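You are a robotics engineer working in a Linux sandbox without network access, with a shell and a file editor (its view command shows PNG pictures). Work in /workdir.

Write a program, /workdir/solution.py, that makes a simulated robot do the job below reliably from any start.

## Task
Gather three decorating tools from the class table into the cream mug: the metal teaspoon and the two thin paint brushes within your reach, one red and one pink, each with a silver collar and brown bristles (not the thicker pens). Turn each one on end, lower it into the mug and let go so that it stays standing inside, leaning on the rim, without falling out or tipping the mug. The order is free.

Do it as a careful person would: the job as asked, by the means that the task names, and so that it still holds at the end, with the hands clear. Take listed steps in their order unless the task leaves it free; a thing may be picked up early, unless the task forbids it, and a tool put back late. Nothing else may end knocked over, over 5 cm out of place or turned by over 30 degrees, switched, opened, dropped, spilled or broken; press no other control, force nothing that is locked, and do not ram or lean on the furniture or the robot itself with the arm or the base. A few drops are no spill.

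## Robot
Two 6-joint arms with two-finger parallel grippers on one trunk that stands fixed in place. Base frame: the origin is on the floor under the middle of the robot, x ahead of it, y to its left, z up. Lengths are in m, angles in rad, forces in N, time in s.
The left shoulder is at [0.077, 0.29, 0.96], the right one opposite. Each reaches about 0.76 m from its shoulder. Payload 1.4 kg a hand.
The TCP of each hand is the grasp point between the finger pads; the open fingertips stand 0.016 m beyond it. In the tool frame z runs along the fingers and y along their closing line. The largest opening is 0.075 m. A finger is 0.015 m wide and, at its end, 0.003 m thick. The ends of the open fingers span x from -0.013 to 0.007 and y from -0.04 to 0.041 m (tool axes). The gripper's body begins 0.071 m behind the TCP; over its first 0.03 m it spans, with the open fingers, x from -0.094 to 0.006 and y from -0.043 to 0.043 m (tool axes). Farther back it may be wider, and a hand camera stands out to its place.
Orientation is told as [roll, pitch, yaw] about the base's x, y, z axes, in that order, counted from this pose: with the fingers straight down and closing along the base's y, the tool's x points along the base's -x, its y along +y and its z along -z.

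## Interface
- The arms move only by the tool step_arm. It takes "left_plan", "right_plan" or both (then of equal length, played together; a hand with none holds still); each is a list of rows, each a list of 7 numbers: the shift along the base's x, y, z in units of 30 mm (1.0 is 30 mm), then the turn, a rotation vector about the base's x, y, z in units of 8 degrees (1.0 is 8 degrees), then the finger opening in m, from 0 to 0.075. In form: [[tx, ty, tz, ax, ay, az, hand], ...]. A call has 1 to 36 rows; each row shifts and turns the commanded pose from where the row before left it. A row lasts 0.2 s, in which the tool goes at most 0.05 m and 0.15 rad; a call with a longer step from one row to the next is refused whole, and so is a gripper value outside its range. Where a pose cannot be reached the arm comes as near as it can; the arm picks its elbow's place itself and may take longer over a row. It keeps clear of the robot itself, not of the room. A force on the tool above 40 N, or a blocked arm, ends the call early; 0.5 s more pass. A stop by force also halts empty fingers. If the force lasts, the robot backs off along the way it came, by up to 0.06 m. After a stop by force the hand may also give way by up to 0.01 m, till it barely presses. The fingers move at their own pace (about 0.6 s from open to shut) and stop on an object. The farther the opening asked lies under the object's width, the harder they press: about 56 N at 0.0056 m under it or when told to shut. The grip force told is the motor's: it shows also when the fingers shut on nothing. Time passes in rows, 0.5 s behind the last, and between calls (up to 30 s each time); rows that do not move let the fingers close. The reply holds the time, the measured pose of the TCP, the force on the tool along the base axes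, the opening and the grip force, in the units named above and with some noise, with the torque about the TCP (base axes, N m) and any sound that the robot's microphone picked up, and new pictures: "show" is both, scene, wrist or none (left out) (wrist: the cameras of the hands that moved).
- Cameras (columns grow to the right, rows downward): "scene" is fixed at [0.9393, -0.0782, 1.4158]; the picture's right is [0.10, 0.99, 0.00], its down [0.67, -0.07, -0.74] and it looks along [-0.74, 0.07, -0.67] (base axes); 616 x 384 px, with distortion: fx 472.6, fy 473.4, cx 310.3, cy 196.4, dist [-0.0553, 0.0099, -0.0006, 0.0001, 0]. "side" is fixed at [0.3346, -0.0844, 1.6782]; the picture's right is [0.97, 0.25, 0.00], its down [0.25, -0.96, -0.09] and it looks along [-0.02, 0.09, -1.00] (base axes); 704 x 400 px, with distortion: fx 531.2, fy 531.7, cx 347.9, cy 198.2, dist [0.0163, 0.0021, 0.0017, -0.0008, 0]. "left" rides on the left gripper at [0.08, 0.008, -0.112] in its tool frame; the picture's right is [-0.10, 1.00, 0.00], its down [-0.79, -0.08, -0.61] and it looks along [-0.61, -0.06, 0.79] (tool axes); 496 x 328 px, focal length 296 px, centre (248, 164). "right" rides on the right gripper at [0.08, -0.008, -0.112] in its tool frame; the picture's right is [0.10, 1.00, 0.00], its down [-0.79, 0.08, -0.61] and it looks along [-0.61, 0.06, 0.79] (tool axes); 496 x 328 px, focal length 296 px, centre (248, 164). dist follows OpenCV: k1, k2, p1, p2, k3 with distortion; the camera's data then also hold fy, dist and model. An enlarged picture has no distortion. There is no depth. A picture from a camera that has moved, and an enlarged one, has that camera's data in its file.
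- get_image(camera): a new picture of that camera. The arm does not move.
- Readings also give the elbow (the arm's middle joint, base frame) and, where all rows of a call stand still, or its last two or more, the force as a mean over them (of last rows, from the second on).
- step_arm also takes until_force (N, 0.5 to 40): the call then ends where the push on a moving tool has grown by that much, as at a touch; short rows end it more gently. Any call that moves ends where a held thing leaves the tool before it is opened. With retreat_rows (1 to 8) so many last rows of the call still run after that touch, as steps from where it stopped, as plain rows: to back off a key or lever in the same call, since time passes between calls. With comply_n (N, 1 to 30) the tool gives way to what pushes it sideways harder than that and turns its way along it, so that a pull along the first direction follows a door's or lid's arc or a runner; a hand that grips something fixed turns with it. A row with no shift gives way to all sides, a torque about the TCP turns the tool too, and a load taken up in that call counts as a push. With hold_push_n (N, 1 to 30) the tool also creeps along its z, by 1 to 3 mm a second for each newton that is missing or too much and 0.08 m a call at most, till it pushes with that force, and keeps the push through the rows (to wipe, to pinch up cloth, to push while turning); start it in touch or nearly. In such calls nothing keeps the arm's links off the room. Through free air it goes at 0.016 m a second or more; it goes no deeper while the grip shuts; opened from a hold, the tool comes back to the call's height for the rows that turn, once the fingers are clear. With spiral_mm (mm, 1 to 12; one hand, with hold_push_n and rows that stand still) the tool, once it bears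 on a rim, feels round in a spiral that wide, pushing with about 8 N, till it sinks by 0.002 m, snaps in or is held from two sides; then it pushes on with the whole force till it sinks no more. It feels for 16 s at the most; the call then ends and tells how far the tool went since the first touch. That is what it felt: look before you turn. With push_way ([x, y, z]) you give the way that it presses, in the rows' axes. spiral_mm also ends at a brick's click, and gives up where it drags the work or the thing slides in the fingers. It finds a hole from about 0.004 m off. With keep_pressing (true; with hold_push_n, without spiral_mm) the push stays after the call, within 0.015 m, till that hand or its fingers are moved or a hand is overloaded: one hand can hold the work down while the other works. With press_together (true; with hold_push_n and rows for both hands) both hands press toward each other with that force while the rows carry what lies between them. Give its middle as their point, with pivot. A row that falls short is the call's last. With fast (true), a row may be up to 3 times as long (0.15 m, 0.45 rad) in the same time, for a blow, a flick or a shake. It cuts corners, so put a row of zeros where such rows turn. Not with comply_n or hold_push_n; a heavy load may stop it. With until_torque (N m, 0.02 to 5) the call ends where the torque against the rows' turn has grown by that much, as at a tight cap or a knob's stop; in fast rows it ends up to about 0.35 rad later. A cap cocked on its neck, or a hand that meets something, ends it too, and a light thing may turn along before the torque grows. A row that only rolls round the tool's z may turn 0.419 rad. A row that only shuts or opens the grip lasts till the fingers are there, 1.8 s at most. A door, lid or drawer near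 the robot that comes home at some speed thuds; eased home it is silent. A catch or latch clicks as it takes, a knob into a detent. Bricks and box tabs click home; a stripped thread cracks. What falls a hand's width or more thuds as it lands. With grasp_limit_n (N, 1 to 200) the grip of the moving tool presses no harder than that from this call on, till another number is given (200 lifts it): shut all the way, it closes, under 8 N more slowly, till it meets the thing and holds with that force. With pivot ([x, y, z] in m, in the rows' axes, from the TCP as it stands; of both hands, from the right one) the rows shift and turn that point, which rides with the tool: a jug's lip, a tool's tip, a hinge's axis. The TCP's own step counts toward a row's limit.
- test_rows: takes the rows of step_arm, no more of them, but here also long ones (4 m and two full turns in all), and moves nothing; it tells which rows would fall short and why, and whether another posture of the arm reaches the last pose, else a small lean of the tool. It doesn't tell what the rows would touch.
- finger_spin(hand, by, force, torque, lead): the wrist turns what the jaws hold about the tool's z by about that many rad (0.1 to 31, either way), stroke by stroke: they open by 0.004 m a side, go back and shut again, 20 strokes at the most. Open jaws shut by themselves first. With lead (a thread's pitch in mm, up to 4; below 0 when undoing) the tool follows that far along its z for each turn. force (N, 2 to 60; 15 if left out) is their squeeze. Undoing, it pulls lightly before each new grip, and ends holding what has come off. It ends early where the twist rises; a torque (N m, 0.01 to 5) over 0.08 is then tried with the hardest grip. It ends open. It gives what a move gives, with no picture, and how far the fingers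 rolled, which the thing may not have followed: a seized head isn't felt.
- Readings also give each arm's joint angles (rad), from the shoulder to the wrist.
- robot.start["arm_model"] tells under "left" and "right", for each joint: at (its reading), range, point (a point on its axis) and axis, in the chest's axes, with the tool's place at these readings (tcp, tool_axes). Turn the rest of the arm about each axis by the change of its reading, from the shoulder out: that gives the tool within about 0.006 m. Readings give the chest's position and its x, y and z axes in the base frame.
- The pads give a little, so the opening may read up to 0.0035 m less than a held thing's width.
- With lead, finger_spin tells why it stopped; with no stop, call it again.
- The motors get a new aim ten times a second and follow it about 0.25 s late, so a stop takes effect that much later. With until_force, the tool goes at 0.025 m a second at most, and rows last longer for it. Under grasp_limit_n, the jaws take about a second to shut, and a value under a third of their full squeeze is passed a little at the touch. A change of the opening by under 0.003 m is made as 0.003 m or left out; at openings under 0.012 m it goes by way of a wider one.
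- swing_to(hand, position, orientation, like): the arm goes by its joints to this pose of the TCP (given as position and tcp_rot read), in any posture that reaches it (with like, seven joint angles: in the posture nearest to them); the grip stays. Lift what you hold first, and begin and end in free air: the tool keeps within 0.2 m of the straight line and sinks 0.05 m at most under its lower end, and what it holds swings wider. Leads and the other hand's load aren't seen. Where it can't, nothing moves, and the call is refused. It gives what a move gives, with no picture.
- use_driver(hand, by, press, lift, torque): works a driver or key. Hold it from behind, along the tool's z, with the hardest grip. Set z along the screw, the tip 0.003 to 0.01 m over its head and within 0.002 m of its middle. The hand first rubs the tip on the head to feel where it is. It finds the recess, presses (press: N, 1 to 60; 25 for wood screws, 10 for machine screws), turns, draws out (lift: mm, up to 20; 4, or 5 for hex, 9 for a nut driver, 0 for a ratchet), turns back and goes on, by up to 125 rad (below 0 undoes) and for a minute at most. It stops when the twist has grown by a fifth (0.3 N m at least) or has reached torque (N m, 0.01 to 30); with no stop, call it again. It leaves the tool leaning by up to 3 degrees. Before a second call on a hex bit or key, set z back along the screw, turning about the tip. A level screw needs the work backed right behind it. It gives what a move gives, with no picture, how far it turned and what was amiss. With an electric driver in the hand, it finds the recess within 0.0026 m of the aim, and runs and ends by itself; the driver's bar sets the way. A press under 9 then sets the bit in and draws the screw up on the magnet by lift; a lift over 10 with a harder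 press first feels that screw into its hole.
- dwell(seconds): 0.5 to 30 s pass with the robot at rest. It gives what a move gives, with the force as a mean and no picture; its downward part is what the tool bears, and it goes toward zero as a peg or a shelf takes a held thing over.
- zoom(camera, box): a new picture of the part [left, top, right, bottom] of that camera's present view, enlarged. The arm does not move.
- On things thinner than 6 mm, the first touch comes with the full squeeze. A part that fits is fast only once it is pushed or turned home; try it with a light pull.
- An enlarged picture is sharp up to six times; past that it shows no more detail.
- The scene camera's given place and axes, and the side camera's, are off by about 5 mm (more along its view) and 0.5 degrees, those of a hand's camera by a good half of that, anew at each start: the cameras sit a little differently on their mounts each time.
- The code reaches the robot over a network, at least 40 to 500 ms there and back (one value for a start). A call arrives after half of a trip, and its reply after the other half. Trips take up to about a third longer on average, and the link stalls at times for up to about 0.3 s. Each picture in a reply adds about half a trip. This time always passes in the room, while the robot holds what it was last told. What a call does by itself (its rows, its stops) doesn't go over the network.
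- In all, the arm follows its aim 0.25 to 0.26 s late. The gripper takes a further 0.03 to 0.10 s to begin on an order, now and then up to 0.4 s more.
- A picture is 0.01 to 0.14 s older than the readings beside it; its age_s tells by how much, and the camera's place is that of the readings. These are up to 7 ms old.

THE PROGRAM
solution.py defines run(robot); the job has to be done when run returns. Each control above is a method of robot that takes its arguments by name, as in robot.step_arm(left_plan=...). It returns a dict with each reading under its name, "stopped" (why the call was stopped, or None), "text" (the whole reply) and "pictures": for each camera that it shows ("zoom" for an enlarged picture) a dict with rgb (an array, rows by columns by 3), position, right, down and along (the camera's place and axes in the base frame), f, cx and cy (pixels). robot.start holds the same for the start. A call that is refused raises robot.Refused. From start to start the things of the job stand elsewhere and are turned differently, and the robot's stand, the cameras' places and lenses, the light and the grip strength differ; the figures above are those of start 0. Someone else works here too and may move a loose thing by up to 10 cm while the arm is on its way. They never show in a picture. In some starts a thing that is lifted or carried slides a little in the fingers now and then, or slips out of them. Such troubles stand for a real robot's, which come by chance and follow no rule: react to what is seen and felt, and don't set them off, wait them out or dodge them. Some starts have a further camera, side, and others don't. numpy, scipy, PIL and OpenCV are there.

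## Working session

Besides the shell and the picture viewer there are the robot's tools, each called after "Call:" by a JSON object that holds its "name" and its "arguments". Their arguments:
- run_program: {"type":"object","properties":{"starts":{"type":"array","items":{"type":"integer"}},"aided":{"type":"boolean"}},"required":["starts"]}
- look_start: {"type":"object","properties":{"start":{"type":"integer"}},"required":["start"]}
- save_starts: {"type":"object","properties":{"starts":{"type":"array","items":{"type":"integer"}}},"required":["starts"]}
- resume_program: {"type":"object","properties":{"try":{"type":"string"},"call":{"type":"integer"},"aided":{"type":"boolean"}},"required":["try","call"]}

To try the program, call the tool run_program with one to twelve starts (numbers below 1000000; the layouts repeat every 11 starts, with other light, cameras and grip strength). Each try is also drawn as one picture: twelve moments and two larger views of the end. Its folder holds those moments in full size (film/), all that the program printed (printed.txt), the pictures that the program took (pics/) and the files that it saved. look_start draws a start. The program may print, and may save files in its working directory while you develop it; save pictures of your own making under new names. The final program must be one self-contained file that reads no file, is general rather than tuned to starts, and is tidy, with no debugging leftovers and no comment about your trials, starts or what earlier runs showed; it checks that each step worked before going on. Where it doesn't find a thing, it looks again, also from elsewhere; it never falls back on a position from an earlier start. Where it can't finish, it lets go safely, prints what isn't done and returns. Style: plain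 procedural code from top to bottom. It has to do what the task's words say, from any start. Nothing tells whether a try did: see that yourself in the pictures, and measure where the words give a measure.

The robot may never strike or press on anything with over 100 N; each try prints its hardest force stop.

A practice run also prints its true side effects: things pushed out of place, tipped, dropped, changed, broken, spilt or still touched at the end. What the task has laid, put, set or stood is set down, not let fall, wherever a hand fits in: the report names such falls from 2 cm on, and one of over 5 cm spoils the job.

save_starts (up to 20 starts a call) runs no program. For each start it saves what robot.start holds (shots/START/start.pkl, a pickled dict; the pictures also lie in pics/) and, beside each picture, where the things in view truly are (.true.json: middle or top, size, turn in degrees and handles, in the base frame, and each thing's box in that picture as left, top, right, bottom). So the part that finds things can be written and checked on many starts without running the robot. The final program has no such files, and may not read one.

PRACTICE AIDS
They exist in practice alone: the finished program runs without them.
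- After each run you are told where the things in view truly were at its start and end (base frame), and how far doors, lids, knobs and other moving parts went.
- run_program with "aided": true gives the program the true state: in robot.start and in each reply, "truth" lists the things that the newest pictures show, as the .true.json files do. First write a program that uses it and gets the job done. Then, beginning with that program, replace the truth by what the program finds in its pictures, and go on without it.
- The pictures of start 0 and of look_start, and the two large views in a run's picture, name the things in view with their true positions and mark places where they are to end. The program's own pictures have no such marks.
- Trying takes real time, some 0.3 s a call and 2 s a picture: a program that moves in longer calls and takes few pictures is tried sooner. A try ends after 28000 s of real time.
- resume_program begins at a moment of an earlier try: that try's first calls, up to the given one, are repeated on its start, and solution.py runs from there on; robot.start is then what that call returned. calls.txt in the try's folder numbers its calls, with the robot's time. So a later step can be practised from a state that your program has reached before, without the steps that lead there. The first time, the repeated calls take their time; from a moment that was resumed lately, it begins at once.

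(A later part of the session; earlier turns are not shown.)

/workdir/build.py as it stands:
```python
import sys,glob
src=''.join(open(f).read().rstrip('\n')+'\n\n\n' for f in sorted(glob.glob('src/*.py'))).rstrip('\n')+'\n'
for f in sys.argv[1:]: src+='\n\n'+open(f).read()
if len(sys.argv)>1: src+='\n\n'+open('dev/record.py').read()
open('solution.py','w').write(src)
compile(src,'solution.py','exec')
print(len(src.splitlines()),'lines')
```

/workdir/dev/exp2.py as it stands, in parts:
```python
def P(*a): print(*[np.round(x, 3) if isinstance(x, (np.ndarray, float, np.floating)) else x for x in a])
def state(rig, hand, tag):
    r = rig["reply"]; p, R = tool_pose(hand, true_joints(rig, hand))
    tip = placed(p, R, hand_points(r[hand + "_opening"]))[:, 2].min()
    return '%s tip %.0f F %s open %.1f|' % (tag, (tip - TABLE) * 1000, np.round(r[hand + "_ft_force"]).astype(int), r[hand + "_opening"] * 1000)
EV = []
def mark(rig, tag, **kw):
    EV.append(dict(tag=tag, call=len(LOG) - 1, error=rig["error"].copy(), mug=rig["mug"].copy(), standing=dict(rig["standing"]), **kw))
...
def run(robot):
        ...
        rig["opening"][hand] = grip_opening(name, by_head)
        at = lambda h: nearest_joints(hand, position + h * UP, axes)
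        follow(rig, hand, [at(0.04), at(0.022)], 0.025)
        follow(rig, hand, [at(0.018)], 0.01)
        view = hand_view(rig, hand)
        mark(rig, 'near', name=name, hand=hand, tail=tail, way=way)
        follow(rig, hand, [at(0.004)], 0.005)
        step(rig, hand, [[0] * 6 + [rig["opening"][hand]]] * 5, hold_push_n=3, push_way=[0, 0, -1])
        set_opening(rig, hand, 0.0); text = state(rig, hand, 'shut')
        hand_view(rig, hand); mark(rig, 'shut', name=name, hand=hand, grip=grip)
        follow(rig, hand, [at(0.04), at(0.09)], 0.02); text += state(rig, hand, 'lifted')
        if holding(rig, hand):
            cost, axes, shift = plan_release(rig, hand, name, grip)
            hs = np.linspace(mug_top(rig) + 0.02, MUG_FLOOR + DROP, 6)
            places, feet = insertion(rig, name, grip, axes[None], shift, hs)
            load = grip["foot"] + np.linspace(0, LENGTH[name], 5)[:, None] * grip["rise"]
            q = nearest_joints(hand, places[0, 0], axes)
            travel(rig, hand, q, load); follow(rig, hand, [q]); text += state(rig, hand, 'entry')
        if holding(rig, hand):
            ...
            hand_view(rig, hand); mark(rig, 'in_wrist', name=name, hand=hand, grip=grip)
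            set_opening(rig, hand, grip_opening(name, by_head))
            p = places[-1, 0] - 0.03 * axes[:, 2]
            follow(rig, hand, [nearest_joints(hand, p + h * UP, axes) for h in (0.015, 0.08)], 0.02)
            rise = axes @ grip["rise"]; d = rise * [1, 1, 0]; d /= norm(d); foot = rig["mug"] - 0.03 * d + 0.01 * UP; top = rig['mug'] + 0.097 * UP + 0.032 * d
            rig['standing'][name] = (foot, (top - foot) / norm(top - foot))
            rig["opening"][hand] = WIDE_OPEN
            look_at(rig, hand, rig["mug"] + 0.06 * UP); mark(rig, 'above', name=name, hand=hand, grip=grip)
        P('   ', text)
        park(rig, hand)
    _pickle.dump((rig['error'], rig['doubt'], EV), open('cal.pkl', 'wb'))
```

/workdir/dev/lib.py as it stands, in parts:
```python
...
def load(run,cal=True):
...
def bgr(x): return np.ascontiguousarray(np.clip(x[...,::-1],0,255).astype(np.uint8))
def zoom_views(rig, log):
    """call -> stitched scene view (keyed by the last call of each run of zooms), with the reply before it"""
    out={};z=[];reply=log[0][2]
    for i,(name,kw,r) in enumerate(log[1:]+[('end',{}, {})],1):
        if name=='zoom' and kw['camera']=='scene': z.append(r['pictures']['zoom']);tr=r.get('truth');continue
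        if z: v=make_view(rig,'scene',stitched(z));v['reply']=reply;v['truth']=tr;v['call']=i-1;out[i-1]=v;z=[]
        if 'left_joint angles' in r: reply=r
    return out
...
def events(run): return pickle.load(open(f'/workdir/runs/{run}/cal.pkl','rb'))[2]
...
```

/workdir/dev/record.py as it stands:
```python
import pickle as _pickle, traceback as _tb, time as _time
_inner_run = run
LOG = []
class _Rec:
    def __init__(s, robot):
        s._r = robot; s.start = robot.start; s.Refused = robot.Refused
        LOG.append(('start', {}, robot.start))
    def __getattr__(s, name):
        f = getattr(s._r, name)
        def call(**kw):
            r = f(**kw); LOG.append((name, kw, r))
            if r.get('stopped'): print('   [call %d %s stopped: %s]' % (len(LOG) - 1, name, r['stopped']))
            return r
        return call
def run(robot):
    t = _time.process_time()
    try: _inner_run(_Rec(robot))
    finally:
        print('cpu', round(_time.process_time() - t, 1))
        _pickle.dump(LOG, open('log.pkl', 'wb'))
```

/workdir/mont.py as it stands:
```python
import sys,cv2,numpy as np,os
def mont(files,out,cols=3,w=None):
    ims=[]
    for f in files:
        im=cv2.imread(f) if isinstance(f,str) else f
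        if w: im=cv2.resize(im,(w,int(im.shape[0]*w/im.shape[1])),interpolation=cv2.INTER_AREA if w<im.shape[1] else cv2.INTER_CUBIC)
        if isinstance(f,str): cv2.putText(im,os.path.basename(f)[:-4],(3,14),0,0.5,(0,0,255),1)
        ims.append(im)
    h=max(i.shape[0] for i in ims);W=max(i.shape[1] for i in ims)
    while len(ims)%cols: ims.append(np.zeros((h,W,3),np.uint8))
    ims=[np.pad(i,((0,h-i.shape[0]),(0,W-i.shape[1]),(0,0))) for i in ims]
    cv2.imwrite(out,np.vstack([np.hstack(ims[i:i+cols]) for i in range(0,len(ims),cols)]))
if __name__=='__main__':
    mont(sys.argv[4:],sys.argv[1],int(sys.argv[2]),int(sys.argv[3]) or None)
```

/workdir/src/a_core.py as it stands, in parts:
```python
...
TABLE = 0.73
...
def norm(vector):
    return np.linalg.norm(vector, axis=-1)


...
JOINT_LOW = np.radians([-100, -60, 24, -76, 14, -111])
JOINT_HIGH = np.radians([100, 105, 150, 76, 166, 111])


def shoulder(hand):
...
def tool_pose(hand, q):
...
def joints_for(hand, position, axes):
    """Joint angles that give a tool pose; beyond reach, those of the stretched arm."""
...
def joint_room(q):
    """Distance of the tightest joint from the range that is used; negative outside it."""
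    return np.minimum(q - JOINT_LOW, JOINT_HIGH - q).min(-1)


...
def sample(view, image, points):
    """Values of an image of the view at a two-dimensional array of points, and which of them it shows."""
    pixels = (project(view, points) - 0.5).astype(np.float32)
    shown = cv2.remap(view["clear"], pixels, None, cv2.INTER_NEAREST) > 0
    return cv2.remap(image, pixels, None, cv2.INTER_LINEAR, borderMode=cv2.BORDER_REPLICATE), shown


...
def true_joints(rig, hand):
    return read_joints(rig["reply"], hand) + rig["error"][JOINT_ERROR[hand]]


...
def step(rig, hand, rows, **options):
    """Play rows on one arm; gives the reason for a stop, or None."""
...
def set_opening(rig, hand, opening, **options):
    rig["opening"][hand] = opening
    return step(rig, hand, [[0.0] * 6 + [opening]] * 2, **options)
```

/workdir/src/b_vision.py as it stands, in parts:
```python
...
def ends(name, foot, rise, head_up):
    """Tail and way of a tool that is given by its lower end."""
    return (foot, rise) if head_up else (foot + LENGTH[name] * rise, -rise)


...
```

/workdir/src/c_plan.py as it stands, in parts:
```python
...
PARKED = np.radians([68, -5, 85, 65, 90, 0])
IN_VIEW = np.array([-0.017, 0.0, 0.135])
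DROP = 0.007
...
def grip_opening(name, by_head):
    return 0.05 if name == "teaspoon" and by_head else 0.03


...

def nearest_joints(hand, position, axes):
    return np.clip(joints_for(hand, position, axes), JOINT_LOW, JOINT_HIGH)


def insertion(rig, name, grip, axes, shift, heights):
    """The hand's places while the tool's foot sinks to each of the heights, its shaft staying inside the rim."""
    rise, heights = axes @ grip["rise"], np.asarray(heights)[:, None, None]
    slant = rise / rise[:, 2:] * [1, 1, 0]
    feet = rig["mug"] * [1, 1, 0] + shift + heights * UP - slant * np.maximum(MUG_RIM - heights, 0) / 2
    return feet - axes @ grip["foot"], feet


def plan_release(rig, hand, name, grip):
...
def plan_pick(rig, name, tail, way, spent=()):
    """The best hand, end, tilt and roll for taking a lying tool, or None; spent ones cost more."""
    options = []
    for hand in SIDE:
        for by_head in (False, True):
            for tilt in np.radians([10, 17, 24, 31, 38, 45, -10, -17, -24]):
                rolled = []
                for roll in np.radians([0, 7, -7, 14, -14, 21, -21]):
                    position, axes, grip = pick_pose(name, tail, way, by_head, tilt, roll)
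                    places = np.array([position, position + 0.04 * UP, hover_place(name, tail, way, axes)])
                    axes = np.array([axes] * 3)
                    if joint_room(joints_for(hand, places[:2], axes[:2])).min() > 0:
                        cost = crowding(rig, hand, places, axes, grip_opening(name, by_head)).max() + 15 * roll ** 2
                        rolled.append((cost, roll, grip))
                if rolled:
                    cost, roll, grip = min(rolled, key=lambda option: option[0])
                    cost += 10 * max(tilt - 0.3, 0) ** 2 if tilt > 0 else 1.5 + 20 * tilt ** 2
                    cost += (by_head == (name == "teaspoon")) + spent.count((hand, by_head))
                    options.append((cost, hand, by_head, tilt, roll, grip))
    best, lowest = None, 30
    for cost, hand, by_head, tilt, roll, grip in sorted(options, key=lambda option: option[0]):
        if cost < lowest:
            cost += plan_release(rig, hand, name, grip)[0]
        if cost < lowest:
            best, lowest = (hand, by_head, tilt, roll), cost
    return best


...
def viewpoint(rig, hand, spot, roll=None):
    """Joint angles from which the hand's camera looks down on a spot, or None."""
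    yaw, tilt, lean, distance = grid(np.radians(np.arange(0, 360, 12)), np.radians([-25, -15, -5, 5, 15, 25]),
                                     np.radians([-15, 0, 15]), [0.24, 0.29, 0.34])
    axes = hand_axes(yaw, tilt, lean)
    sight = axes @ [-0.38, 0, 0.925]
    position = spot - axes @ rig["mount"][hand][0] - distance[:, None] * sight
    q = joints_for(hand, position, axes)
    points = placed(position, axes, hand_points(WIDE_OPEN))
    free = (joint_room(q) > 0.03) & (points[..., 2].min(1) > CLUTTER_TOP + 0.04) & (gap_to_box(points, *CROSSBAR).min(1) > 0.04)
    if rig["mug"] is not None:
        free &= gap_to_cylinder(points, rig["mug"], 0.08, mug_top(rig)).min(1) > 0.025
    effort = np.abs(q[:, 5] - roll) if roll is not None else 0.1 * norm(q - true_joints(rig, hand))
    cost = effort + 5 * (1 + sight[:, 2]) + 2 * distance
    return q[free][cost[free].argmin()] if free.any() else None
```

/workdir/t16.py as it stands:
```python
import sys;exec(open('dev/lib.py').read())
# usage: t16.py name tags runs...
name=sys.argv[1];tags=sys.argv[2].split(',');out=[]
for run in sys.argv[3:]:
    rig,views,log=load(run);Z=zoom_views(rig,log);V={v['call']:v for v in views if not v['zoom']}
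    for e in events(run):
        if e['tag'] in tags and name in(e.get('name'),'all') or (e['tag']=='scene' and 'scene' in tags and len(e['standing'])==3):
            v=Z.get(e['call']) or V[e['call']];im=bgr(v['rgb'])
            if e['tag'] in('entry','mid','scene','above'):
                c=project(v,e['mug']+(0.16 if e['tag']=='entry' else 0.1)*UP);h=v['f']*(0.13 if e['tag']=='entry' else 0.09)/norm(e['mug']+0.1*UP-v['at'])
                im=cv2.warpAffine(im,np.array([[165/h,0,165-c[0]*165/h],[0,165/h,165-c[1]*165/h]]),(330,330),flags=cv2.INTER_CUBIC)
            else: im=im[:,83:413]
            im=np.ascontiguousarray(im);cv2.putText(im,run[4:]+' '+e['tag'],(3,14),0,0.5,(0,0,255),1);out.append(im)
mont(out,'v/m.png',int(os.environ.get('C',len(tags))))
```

View /workdir/v/m.png

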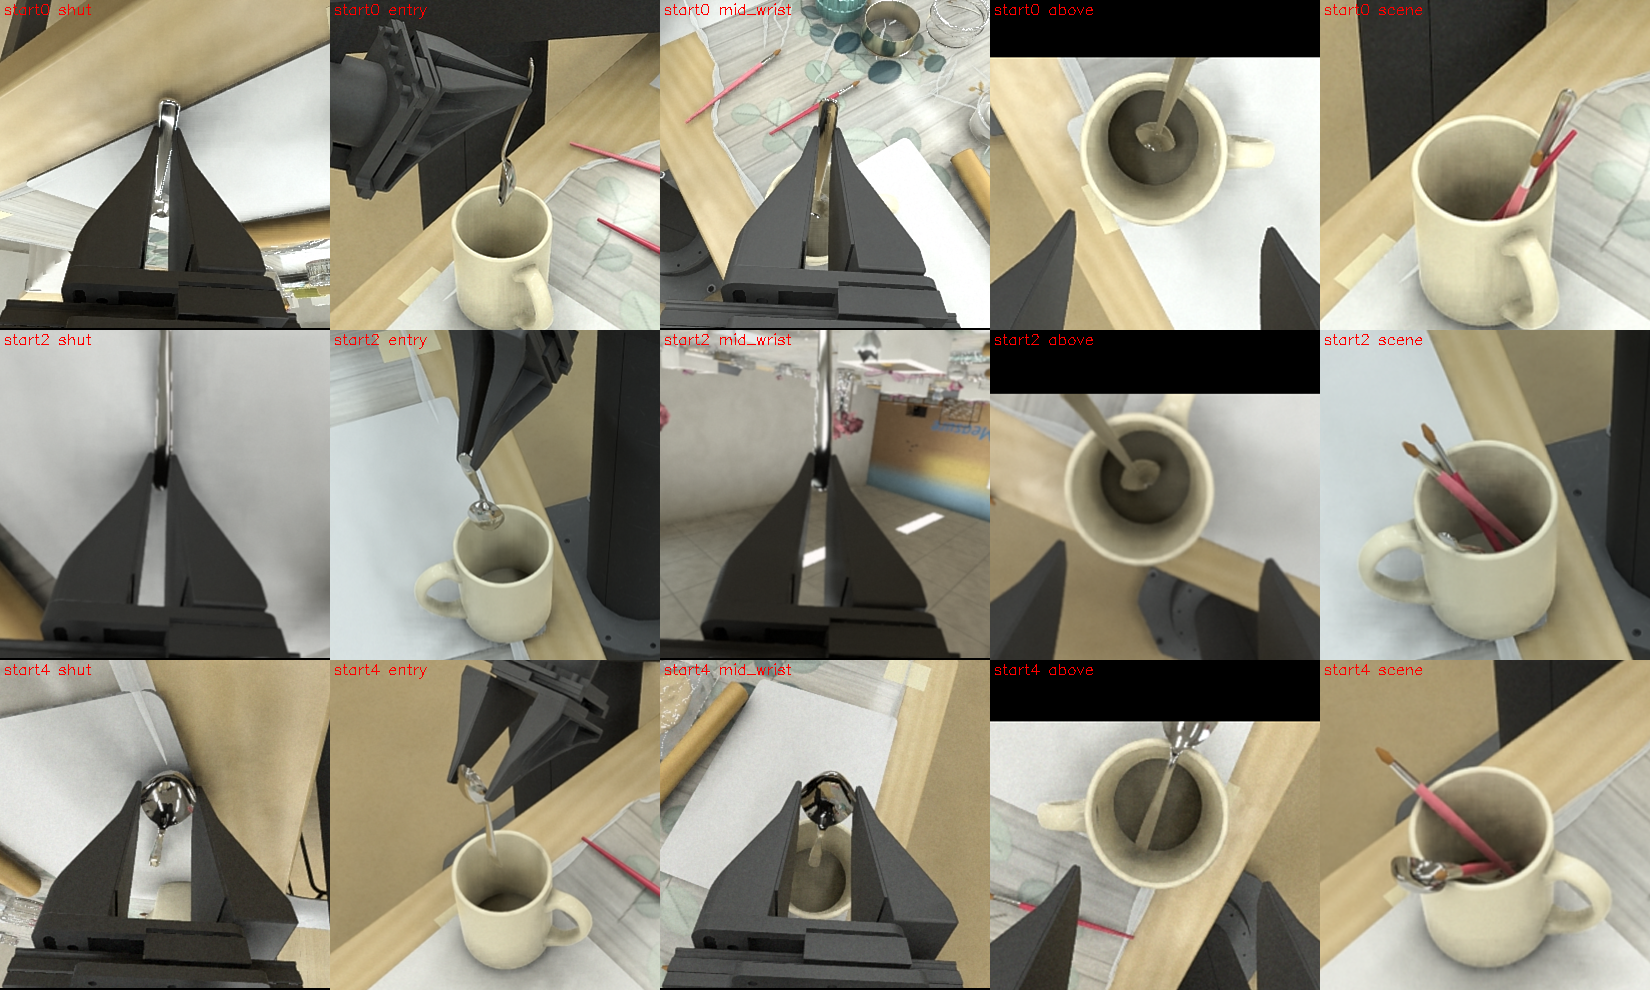

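```bash
cd /workdir && python3 - <<'EOF'
exec(open('dev/lib.py').read())
out=[]
for run in ['008_start0','008_start4','008_start2']:
    rig,views,log=load(run);Z=zoom_views(rig,log)
    for e in events(run):
        if e['tag']=='entry' and e['name']=='teaspoon':
            v=Z[e['call']];rig['reply']=v['reply'];p,R=tool_pose(e['hand'],true_joints(rig,e['hand']));g=e['grip']
            tail,way=ends('teaspoon',p+R@g['foot'],R@g['rise'],g['by_head'])
            up=np.cross(R[:,1],way);up*=-np.sign(up@R[:,2])
            s,h=np.meshgrid(np.arange(-0.02,0.16,0.0002),np.arange(0.025,-0.025,-0.0002))
            im=bgr(sample(v,v['rgb'],tail+s[...,None]*way+h[...,None]*up)[0])
            for k in range(0,141,10): cv2.line(im,(100+5*k,120),(100+5*k,130),(0,0,255),1)
            for k in (-10,10): cv2.line(im,(90,125+5*k),(110,125+5*k),(0,0,255),1)
            print(run,abs((v['at']-p)@R[:,1])/norm(v['at']-p));out.append(im)
mont(out,'v/m.png',1)
EOF
```

```text
008_start0 0.7141397873799723
008_start4 0.39230143462278966
008_start2 0.33773827611849083
```

View /workdir/v/m.png

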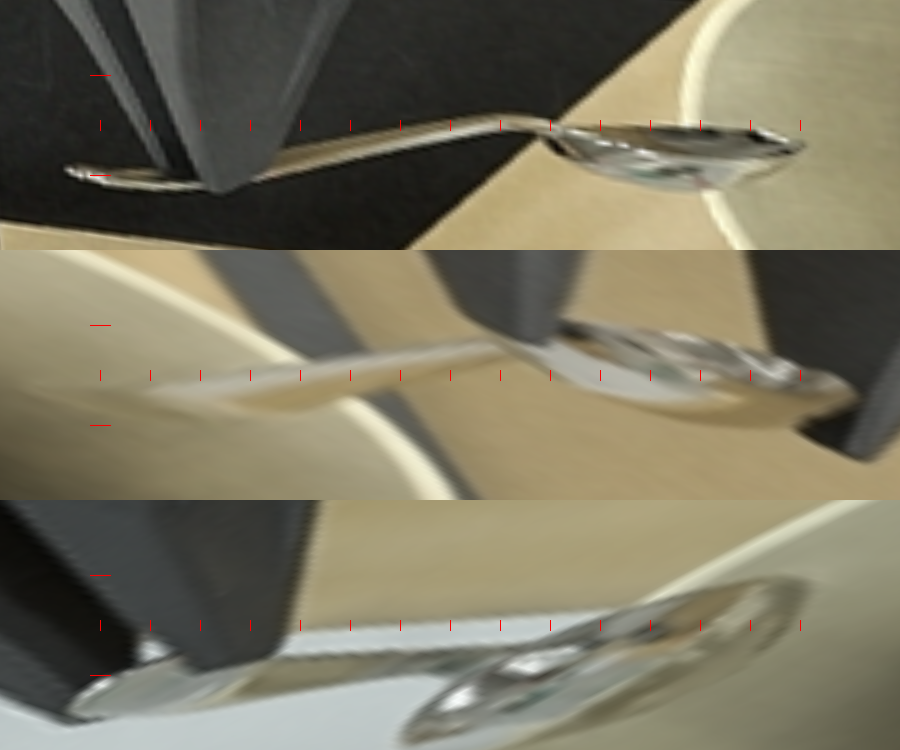

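```bash
cd /workdir
cat t13.py; python3 - <<'EOF'
import re
p='src/a_core.py';s=open(p).read()
s=s.replace('''JOINT_HIGH = np.radians([100, 105, 150, 76, 166, 111])
''','''JOINT_HIGH = np.radians([100, 105, 150, 76, 166, 111])
LOW_WEIGHT = np.array([1, 1, 0.2, 1, 1, 1])
''')
s=s.replace('''    """Distance of the tightest joint from the range that is used; negative outside it."""
    return np.minimum(q - JOINT_LOW, JOINT_HIGH - q).min(-1)''','''    """Room of the tightest joint, negative outside its range. A nearly stretched elbow has little reach to give."""
    return np.minimum((q - JOINT_LOW) * LOW_WEIGHT, JOINT_HIGH - q).min(-1)''')
open(p,'w').write(s)
p='src/c_plan.py';s=open(p).read()
s=s.replace('''def nearest_joints(hand, position, axes):
    return np.clip(joints_for(hand, position, axes), JOINT_LOW, JOINT_HIGH)
''','''def nearest_joints(hand, position, axes):
    """Joint angles within their ranges for a pose; where it is out of reach, the hand keeps its height and leans."""
    q = joints_for(hand, position, axes)
    if joint_room(q) >= 0:
        return q

    def misfit(angles):
        place, turned = tool_pose(hand, angles)
        return np.r_[(place - position) * [10, 10, 100], (turned - axes).ravel()]

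    return least_squares(misfit, np.clip(q, JOINT_LOW + 0.01, JOINT_HIGH - 0.01), bounds=(JOINT_LOW, JOINT_HIGH)).x
''')
s=s.replace("IN_VIEW = np.array([-0.017, 0.0, 0.135])","IN_VIEW = np.array([-0.04, 0.0, 0.13])")
s=s.replace("if joint_room(joints_for(hand, places[:2], axes[:2])).min() > 0:","if joint_room(joints_for(hand, places[:2], axes[:2])).min() > 0.025:")
s=s.replace("sight = axes @ [-0.38, 0, 0.925]","sight = axes @ [-0.45, 0, 0.893]")
s=s.replace('''    return 0.05 if name == "teaspoon" and by_head else 0.03''','''    return 0.046 if name == "teaspoon" and by_head else 0.024''')
open(p,'w').write(s)
EOF
python3 t13.py
```

```text
exec(open('dev/lib.py').read())
K={'teaspoon':'spoon','red brush':'red','pink brush':'pink'}
rig=load('006_start0',False)[0]
for s in range(11):
    L=layout(s);rig['mug']=np.r_[L['mug'][0][:2],TABLE];rig['standing']={}
    for name,k in K.items():
        c,u,ln=L[k];tail=np.r_[(c-u*ln/2)[:2],LYING_HEIGHT[name]];t=time.time()
        p=plan_pick(rig,name,tail,u);t=time.time()-t
        if p is None: print(s,k,'NONE');continue
        hand,by_head,tilt,roll=p
        P,R,grip=pick_pose(name,tail,u,*p[1:])
        cost,Rr,shift=plan_release(rig,hand,name,grip)
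        pl,feet=insertion(rig,name,grip,Rr[None],shift,[MUG_FLOOR+DROP]);rise=Rr@grip['rise']
        print(s,k,hand[0],'head' if by_head else 'tail',np.degrees([tilt,roll]).round(),'pick',crowding(rig,hand,P,R,0.03).round(1),np.degrees(joints_for(hand,P,R)).round(),'rel',round(cost,1),'lean',np.degrees(np.arccos(rise[2])).round(),np.degrees(np.arctan2(rise[1],rise[0])).round(),np.degrees(joints_for(hand,pl[0,0],Rr)).round(),f't{t:.1f}')
        d=rise*[1,1,0];d/=norm(d);foot=feet[0,0]-DROP*UP;top=rig['mug']+0.097*UP+0.032*d
        rig['standing'][name]=(foot,(top-foot)/norm(top-foot))
0 spoon r tail [24.  7.] pick 0.0 [ 18.  43. 104.   8.  88. -13.] rel 0.3 lean 5.0 -30.0 [ 58.  54.  81.  53. 151.  82.] t0.3
0 red l tail [24.  0.] pick 0.1 [-39.  38. 110.  30.  66.  86.] rel 1.0 lean 11.0 30.0 [-62.  53.  79.  47.  35. -90.] t0.5
0 pink l head [24. -7.] pick 0.0 [ -19.   33.  121.   38.  112. -102.] rel 1.4 lean 11.0 60.0 [-62.  50.  82.  43.  33. -89.] t0.3
1 spoon r head [24.  0.] pick 0.0 [ 30.  61.  65.  54. 114. -91.] rel 0.4 lean 11.0 120.0 [ 20.  40. 104.  44.  35. -79.] t0.5
1 red l tail [24.  0.] pick 0.0 [-15.  42. 103.  36. 114. -93.] rel 1.1 lean 11.0 -120.0 [-27.  45.  96.  37. 145.  92.] t0.5
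1 pink l head [-10.   0.] pick 0.0 [-11.  45. 102.  43.  93.  18.] rel 1.9 lean 11.0 -120.0 [-30.  40.  91.  50. 159. -90.] t0.2
2 spoon r tail [-10.   0.] pick 0.0 [ 22.  56.  80.  54.  87. -15.] rel 0.5 lean 11.0 -0.0 [ 52.  34. 114. -26. 137. -24.] t0.2
2 red l head [24.  0.] pick 0.1 [-21.  47.  94.  22.  73.  43.] rel 1.3 lean 11.0 -120.0 [-15.  52.  82.  48. 145.  84.] t0.3
2 pink l head [24. 14.] pick 0.1 [ -8.  74.  41.  48. 112. -83.] rel 1.7 lean 5.0 -150.0 [-13.  47.  94.  31. 153.  95.] t0.4
3 spoon r head [24.  0.] pick 0.0 [14. 50. 89. 17. 93. -6.] rel 0.4 lean 11.0 90.0 [  18.   61.   64.   46.   35. -104.] t0.2
3 red l head [24.  0.] pick 0.0 [-23.  45.  99.  17.  76.  35.] rel 1.6 lean 11.0 60.0 [-53.  59.  68.  46.  34. -92.] t0.4
3 pink l tail [24.  0.] pick 0.0 [ -1.  36. 117.   4.  83.  15.] rel 1.2 lean 5.0 120.0 [-53.  62.  64.  46.  25. -93.] t0.3
4 spoon r head [24. -7.] pick 0.0 [  9.  60.  67.  52.  65. 106.] rel 0.4 lean 11.0 -30.0 [ 55.  41. 103.  26. 144. 102.] t0.3
4 red l head [24.  0.] pick 0.0 [ -25.   45.   97.   44.  113. -105.] rel 1.4 lean 11.0 -120.0 [-24.  49.  88.  32. 145. 100.] t0.6
4 pink l head [-10.   0.] pick 0.0 [ -9.  43. 106.  40.  94.  22.] rel 1.3 lean 11.0 -150.0 [-25.  44.  85.  36. 161. -81.] t0.2
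5 spoon r head [24.  0.] pick 0.0 [ 16.  66.  57.  34.  95. -10.] rel 0.5 lean 11.0 120.0 [ 15.  64.  59.  47.  35. -98.] t0.2
5 red l tail [24.  0.] pick 0.0 [ -7.  40. 106.  22. 111. -60.] rel 1.7 lean 11.0 90.0 [-52.  67.  55.  47.  31. -93.] t0.2
5 pink r tail [10.  7.] pick 0.0 [57. 64. 59. 46. 83. -3.] rel 1.7 lean 17.0 120.0 [ 15.  66.  56.  44.  27. -99.] t0.3
6 spoon r tail [-10.  14.] pick 0.0 [-5. 71. 49. 67. 74. -9.] rel 0.5 lean 11.0 -0.0 [ 28.  18. 145. -49. 116. -11.] t0.1
6 red r tail [24.  0.] pick 0.0 [35. 57. 74. 24. 88.  5.] rel 1.1 lean 11.0 90.0 [ -5.  38. 109.  31.  35. -92.] t0.3
6 pink r tail [24.  7.] pick 0.0 [ 53.  72.  46.  40. 100. -38.] rel 1.6 lean 5.0 120.0 [ -7.  39. 106.  34.  28. -88.] t0.3
7 spoon r tail [24.  0.] pick 0.0 [  7.  63.  62.  53. 114. -85.] rel 0.3 lean 5.0 -30.0 [ 47.  58.  72.  38. 150. 104.] t0.2
7 red l tail [24.  0.] pick 0.0 [-28.  55.  78.  39.  67.  70.] rel 1.2 lean 11.0 60.0 [ -54.   62.   63.   37.   35. -104.] t0.3
7 pink l head [24.  0.] pick 0.0 [ -5.  42. 104.  10.  91.  -2.] rel 1.3 lean 11.0 90.0 [ -54.   61.   65.   32.   31. -104.] t0.2
8 spoon r tail [24.  0.] pick 0.0 [15. 60. 69. 36. 72. 48.] rel 0.3 lean 5.0 90.0 [ 11.  44. 100.  35.  29. -92.] t0.2
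8 red l tail [-10.   0.] pick 0.0 [-16.  57.  77.  55.  93.  19.] rel 1.2 lean 11.0 -0.0 [-60.  37. 107. -17.  36.  32.] t0.1
8 pink l head [ 17. -14.] pick 0.0 [ -16.   31.  127.   40.  103. -104.] rel 2.3 lean 17.0 -0.0 [ -64.   56.   73.   47.   33. -103.] t0.3
9 spoon r tail [ 24. -14.] pick 0.0 [-2. 67. 55. 44. 66. 90.] rel 0.3 lean 5.0 90.0 [  3.  57.  75.  47.  29. -92.] t0.2
9 red r head [24. -7.] pick 1.0 [ 36.  75.  39.  44. 103. -13.] rel 1.2 lean 11.0 90.0 [  3.  58.  71.  51.  35. -91.] t0.3
9 pink l tail [17.  0.] pick 0.0 [-15.  39. 110.  15.  94. -13.] rel 2.6 lean 17.0 90.0 [-58.  73.  45.  42.  26. -96.] t0.2
10 spoon r tail [24.  0.] pick 0.0 [-10.  49.  90.  43.  66.  94.] rel 0.3 lean 5.0 90.0 [-10.  38. 113.  49.  31. -67.] t0.2
10 red r tail [24.  7.] pick 0.0 [ 37.  38. 113.   4.  86.  -7.] rel 1.0 lean 11.0 60.0 [-10.  23. 135.  18.  35. -98.] t0.4
10 pink r head [10.  7.] pick 0.1 [ 54.  74.  40.  55.  94. -57.] rel 1.4 lean 11.0 90.0 [-12.  37. 120.  37.  22. -73.] t0.2
```

```bash
cd /workdir && python3 - <<'EOF'
p='dev/exp2.py';s=open(p).read()
s=s.replace('''        set_opening(rig, hand, 0.0); text = state(rig, hand, 'shut')''','''        text = state(rig, hand, 'push')
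        step(rig, hand, [[0, 0, 0.004 / 0.03, 0, 0, 0, rig["opening"][hand]]] + [[0] * 6 + [rig["opening"][hand]]] * 2); text += state(rig, hand, 'eased')
        set_opening(rig, hand, 0.0); text += state(rig, hand, 'shut')''')
s=s.replace("""return '%s tip %.0f F %s open %.1f|' % (tag, (tip - TABLE) * 1000, np.round(r[hand + "_ft_force"]).astype(int), r[hand + "_opening"] * 1000)""","""return '%s %.0f F%.0f o%.1f|' % (tag, (tip - TABLE) * 1000, r[hand + "_ft_force"][2], r[hand + "_opening"] * 1000)""")
s=s.replace("""; text += state(rig, hand, 'lifted')""","")
s=s.replace("""        P('   ', text)
        park""","""        if name not in rig['standing']: P('   ', text)
        park""")
open(p,'w').write(s)
EOF
python3 build.py dev/exp2.py
```

```text
979 lines
```

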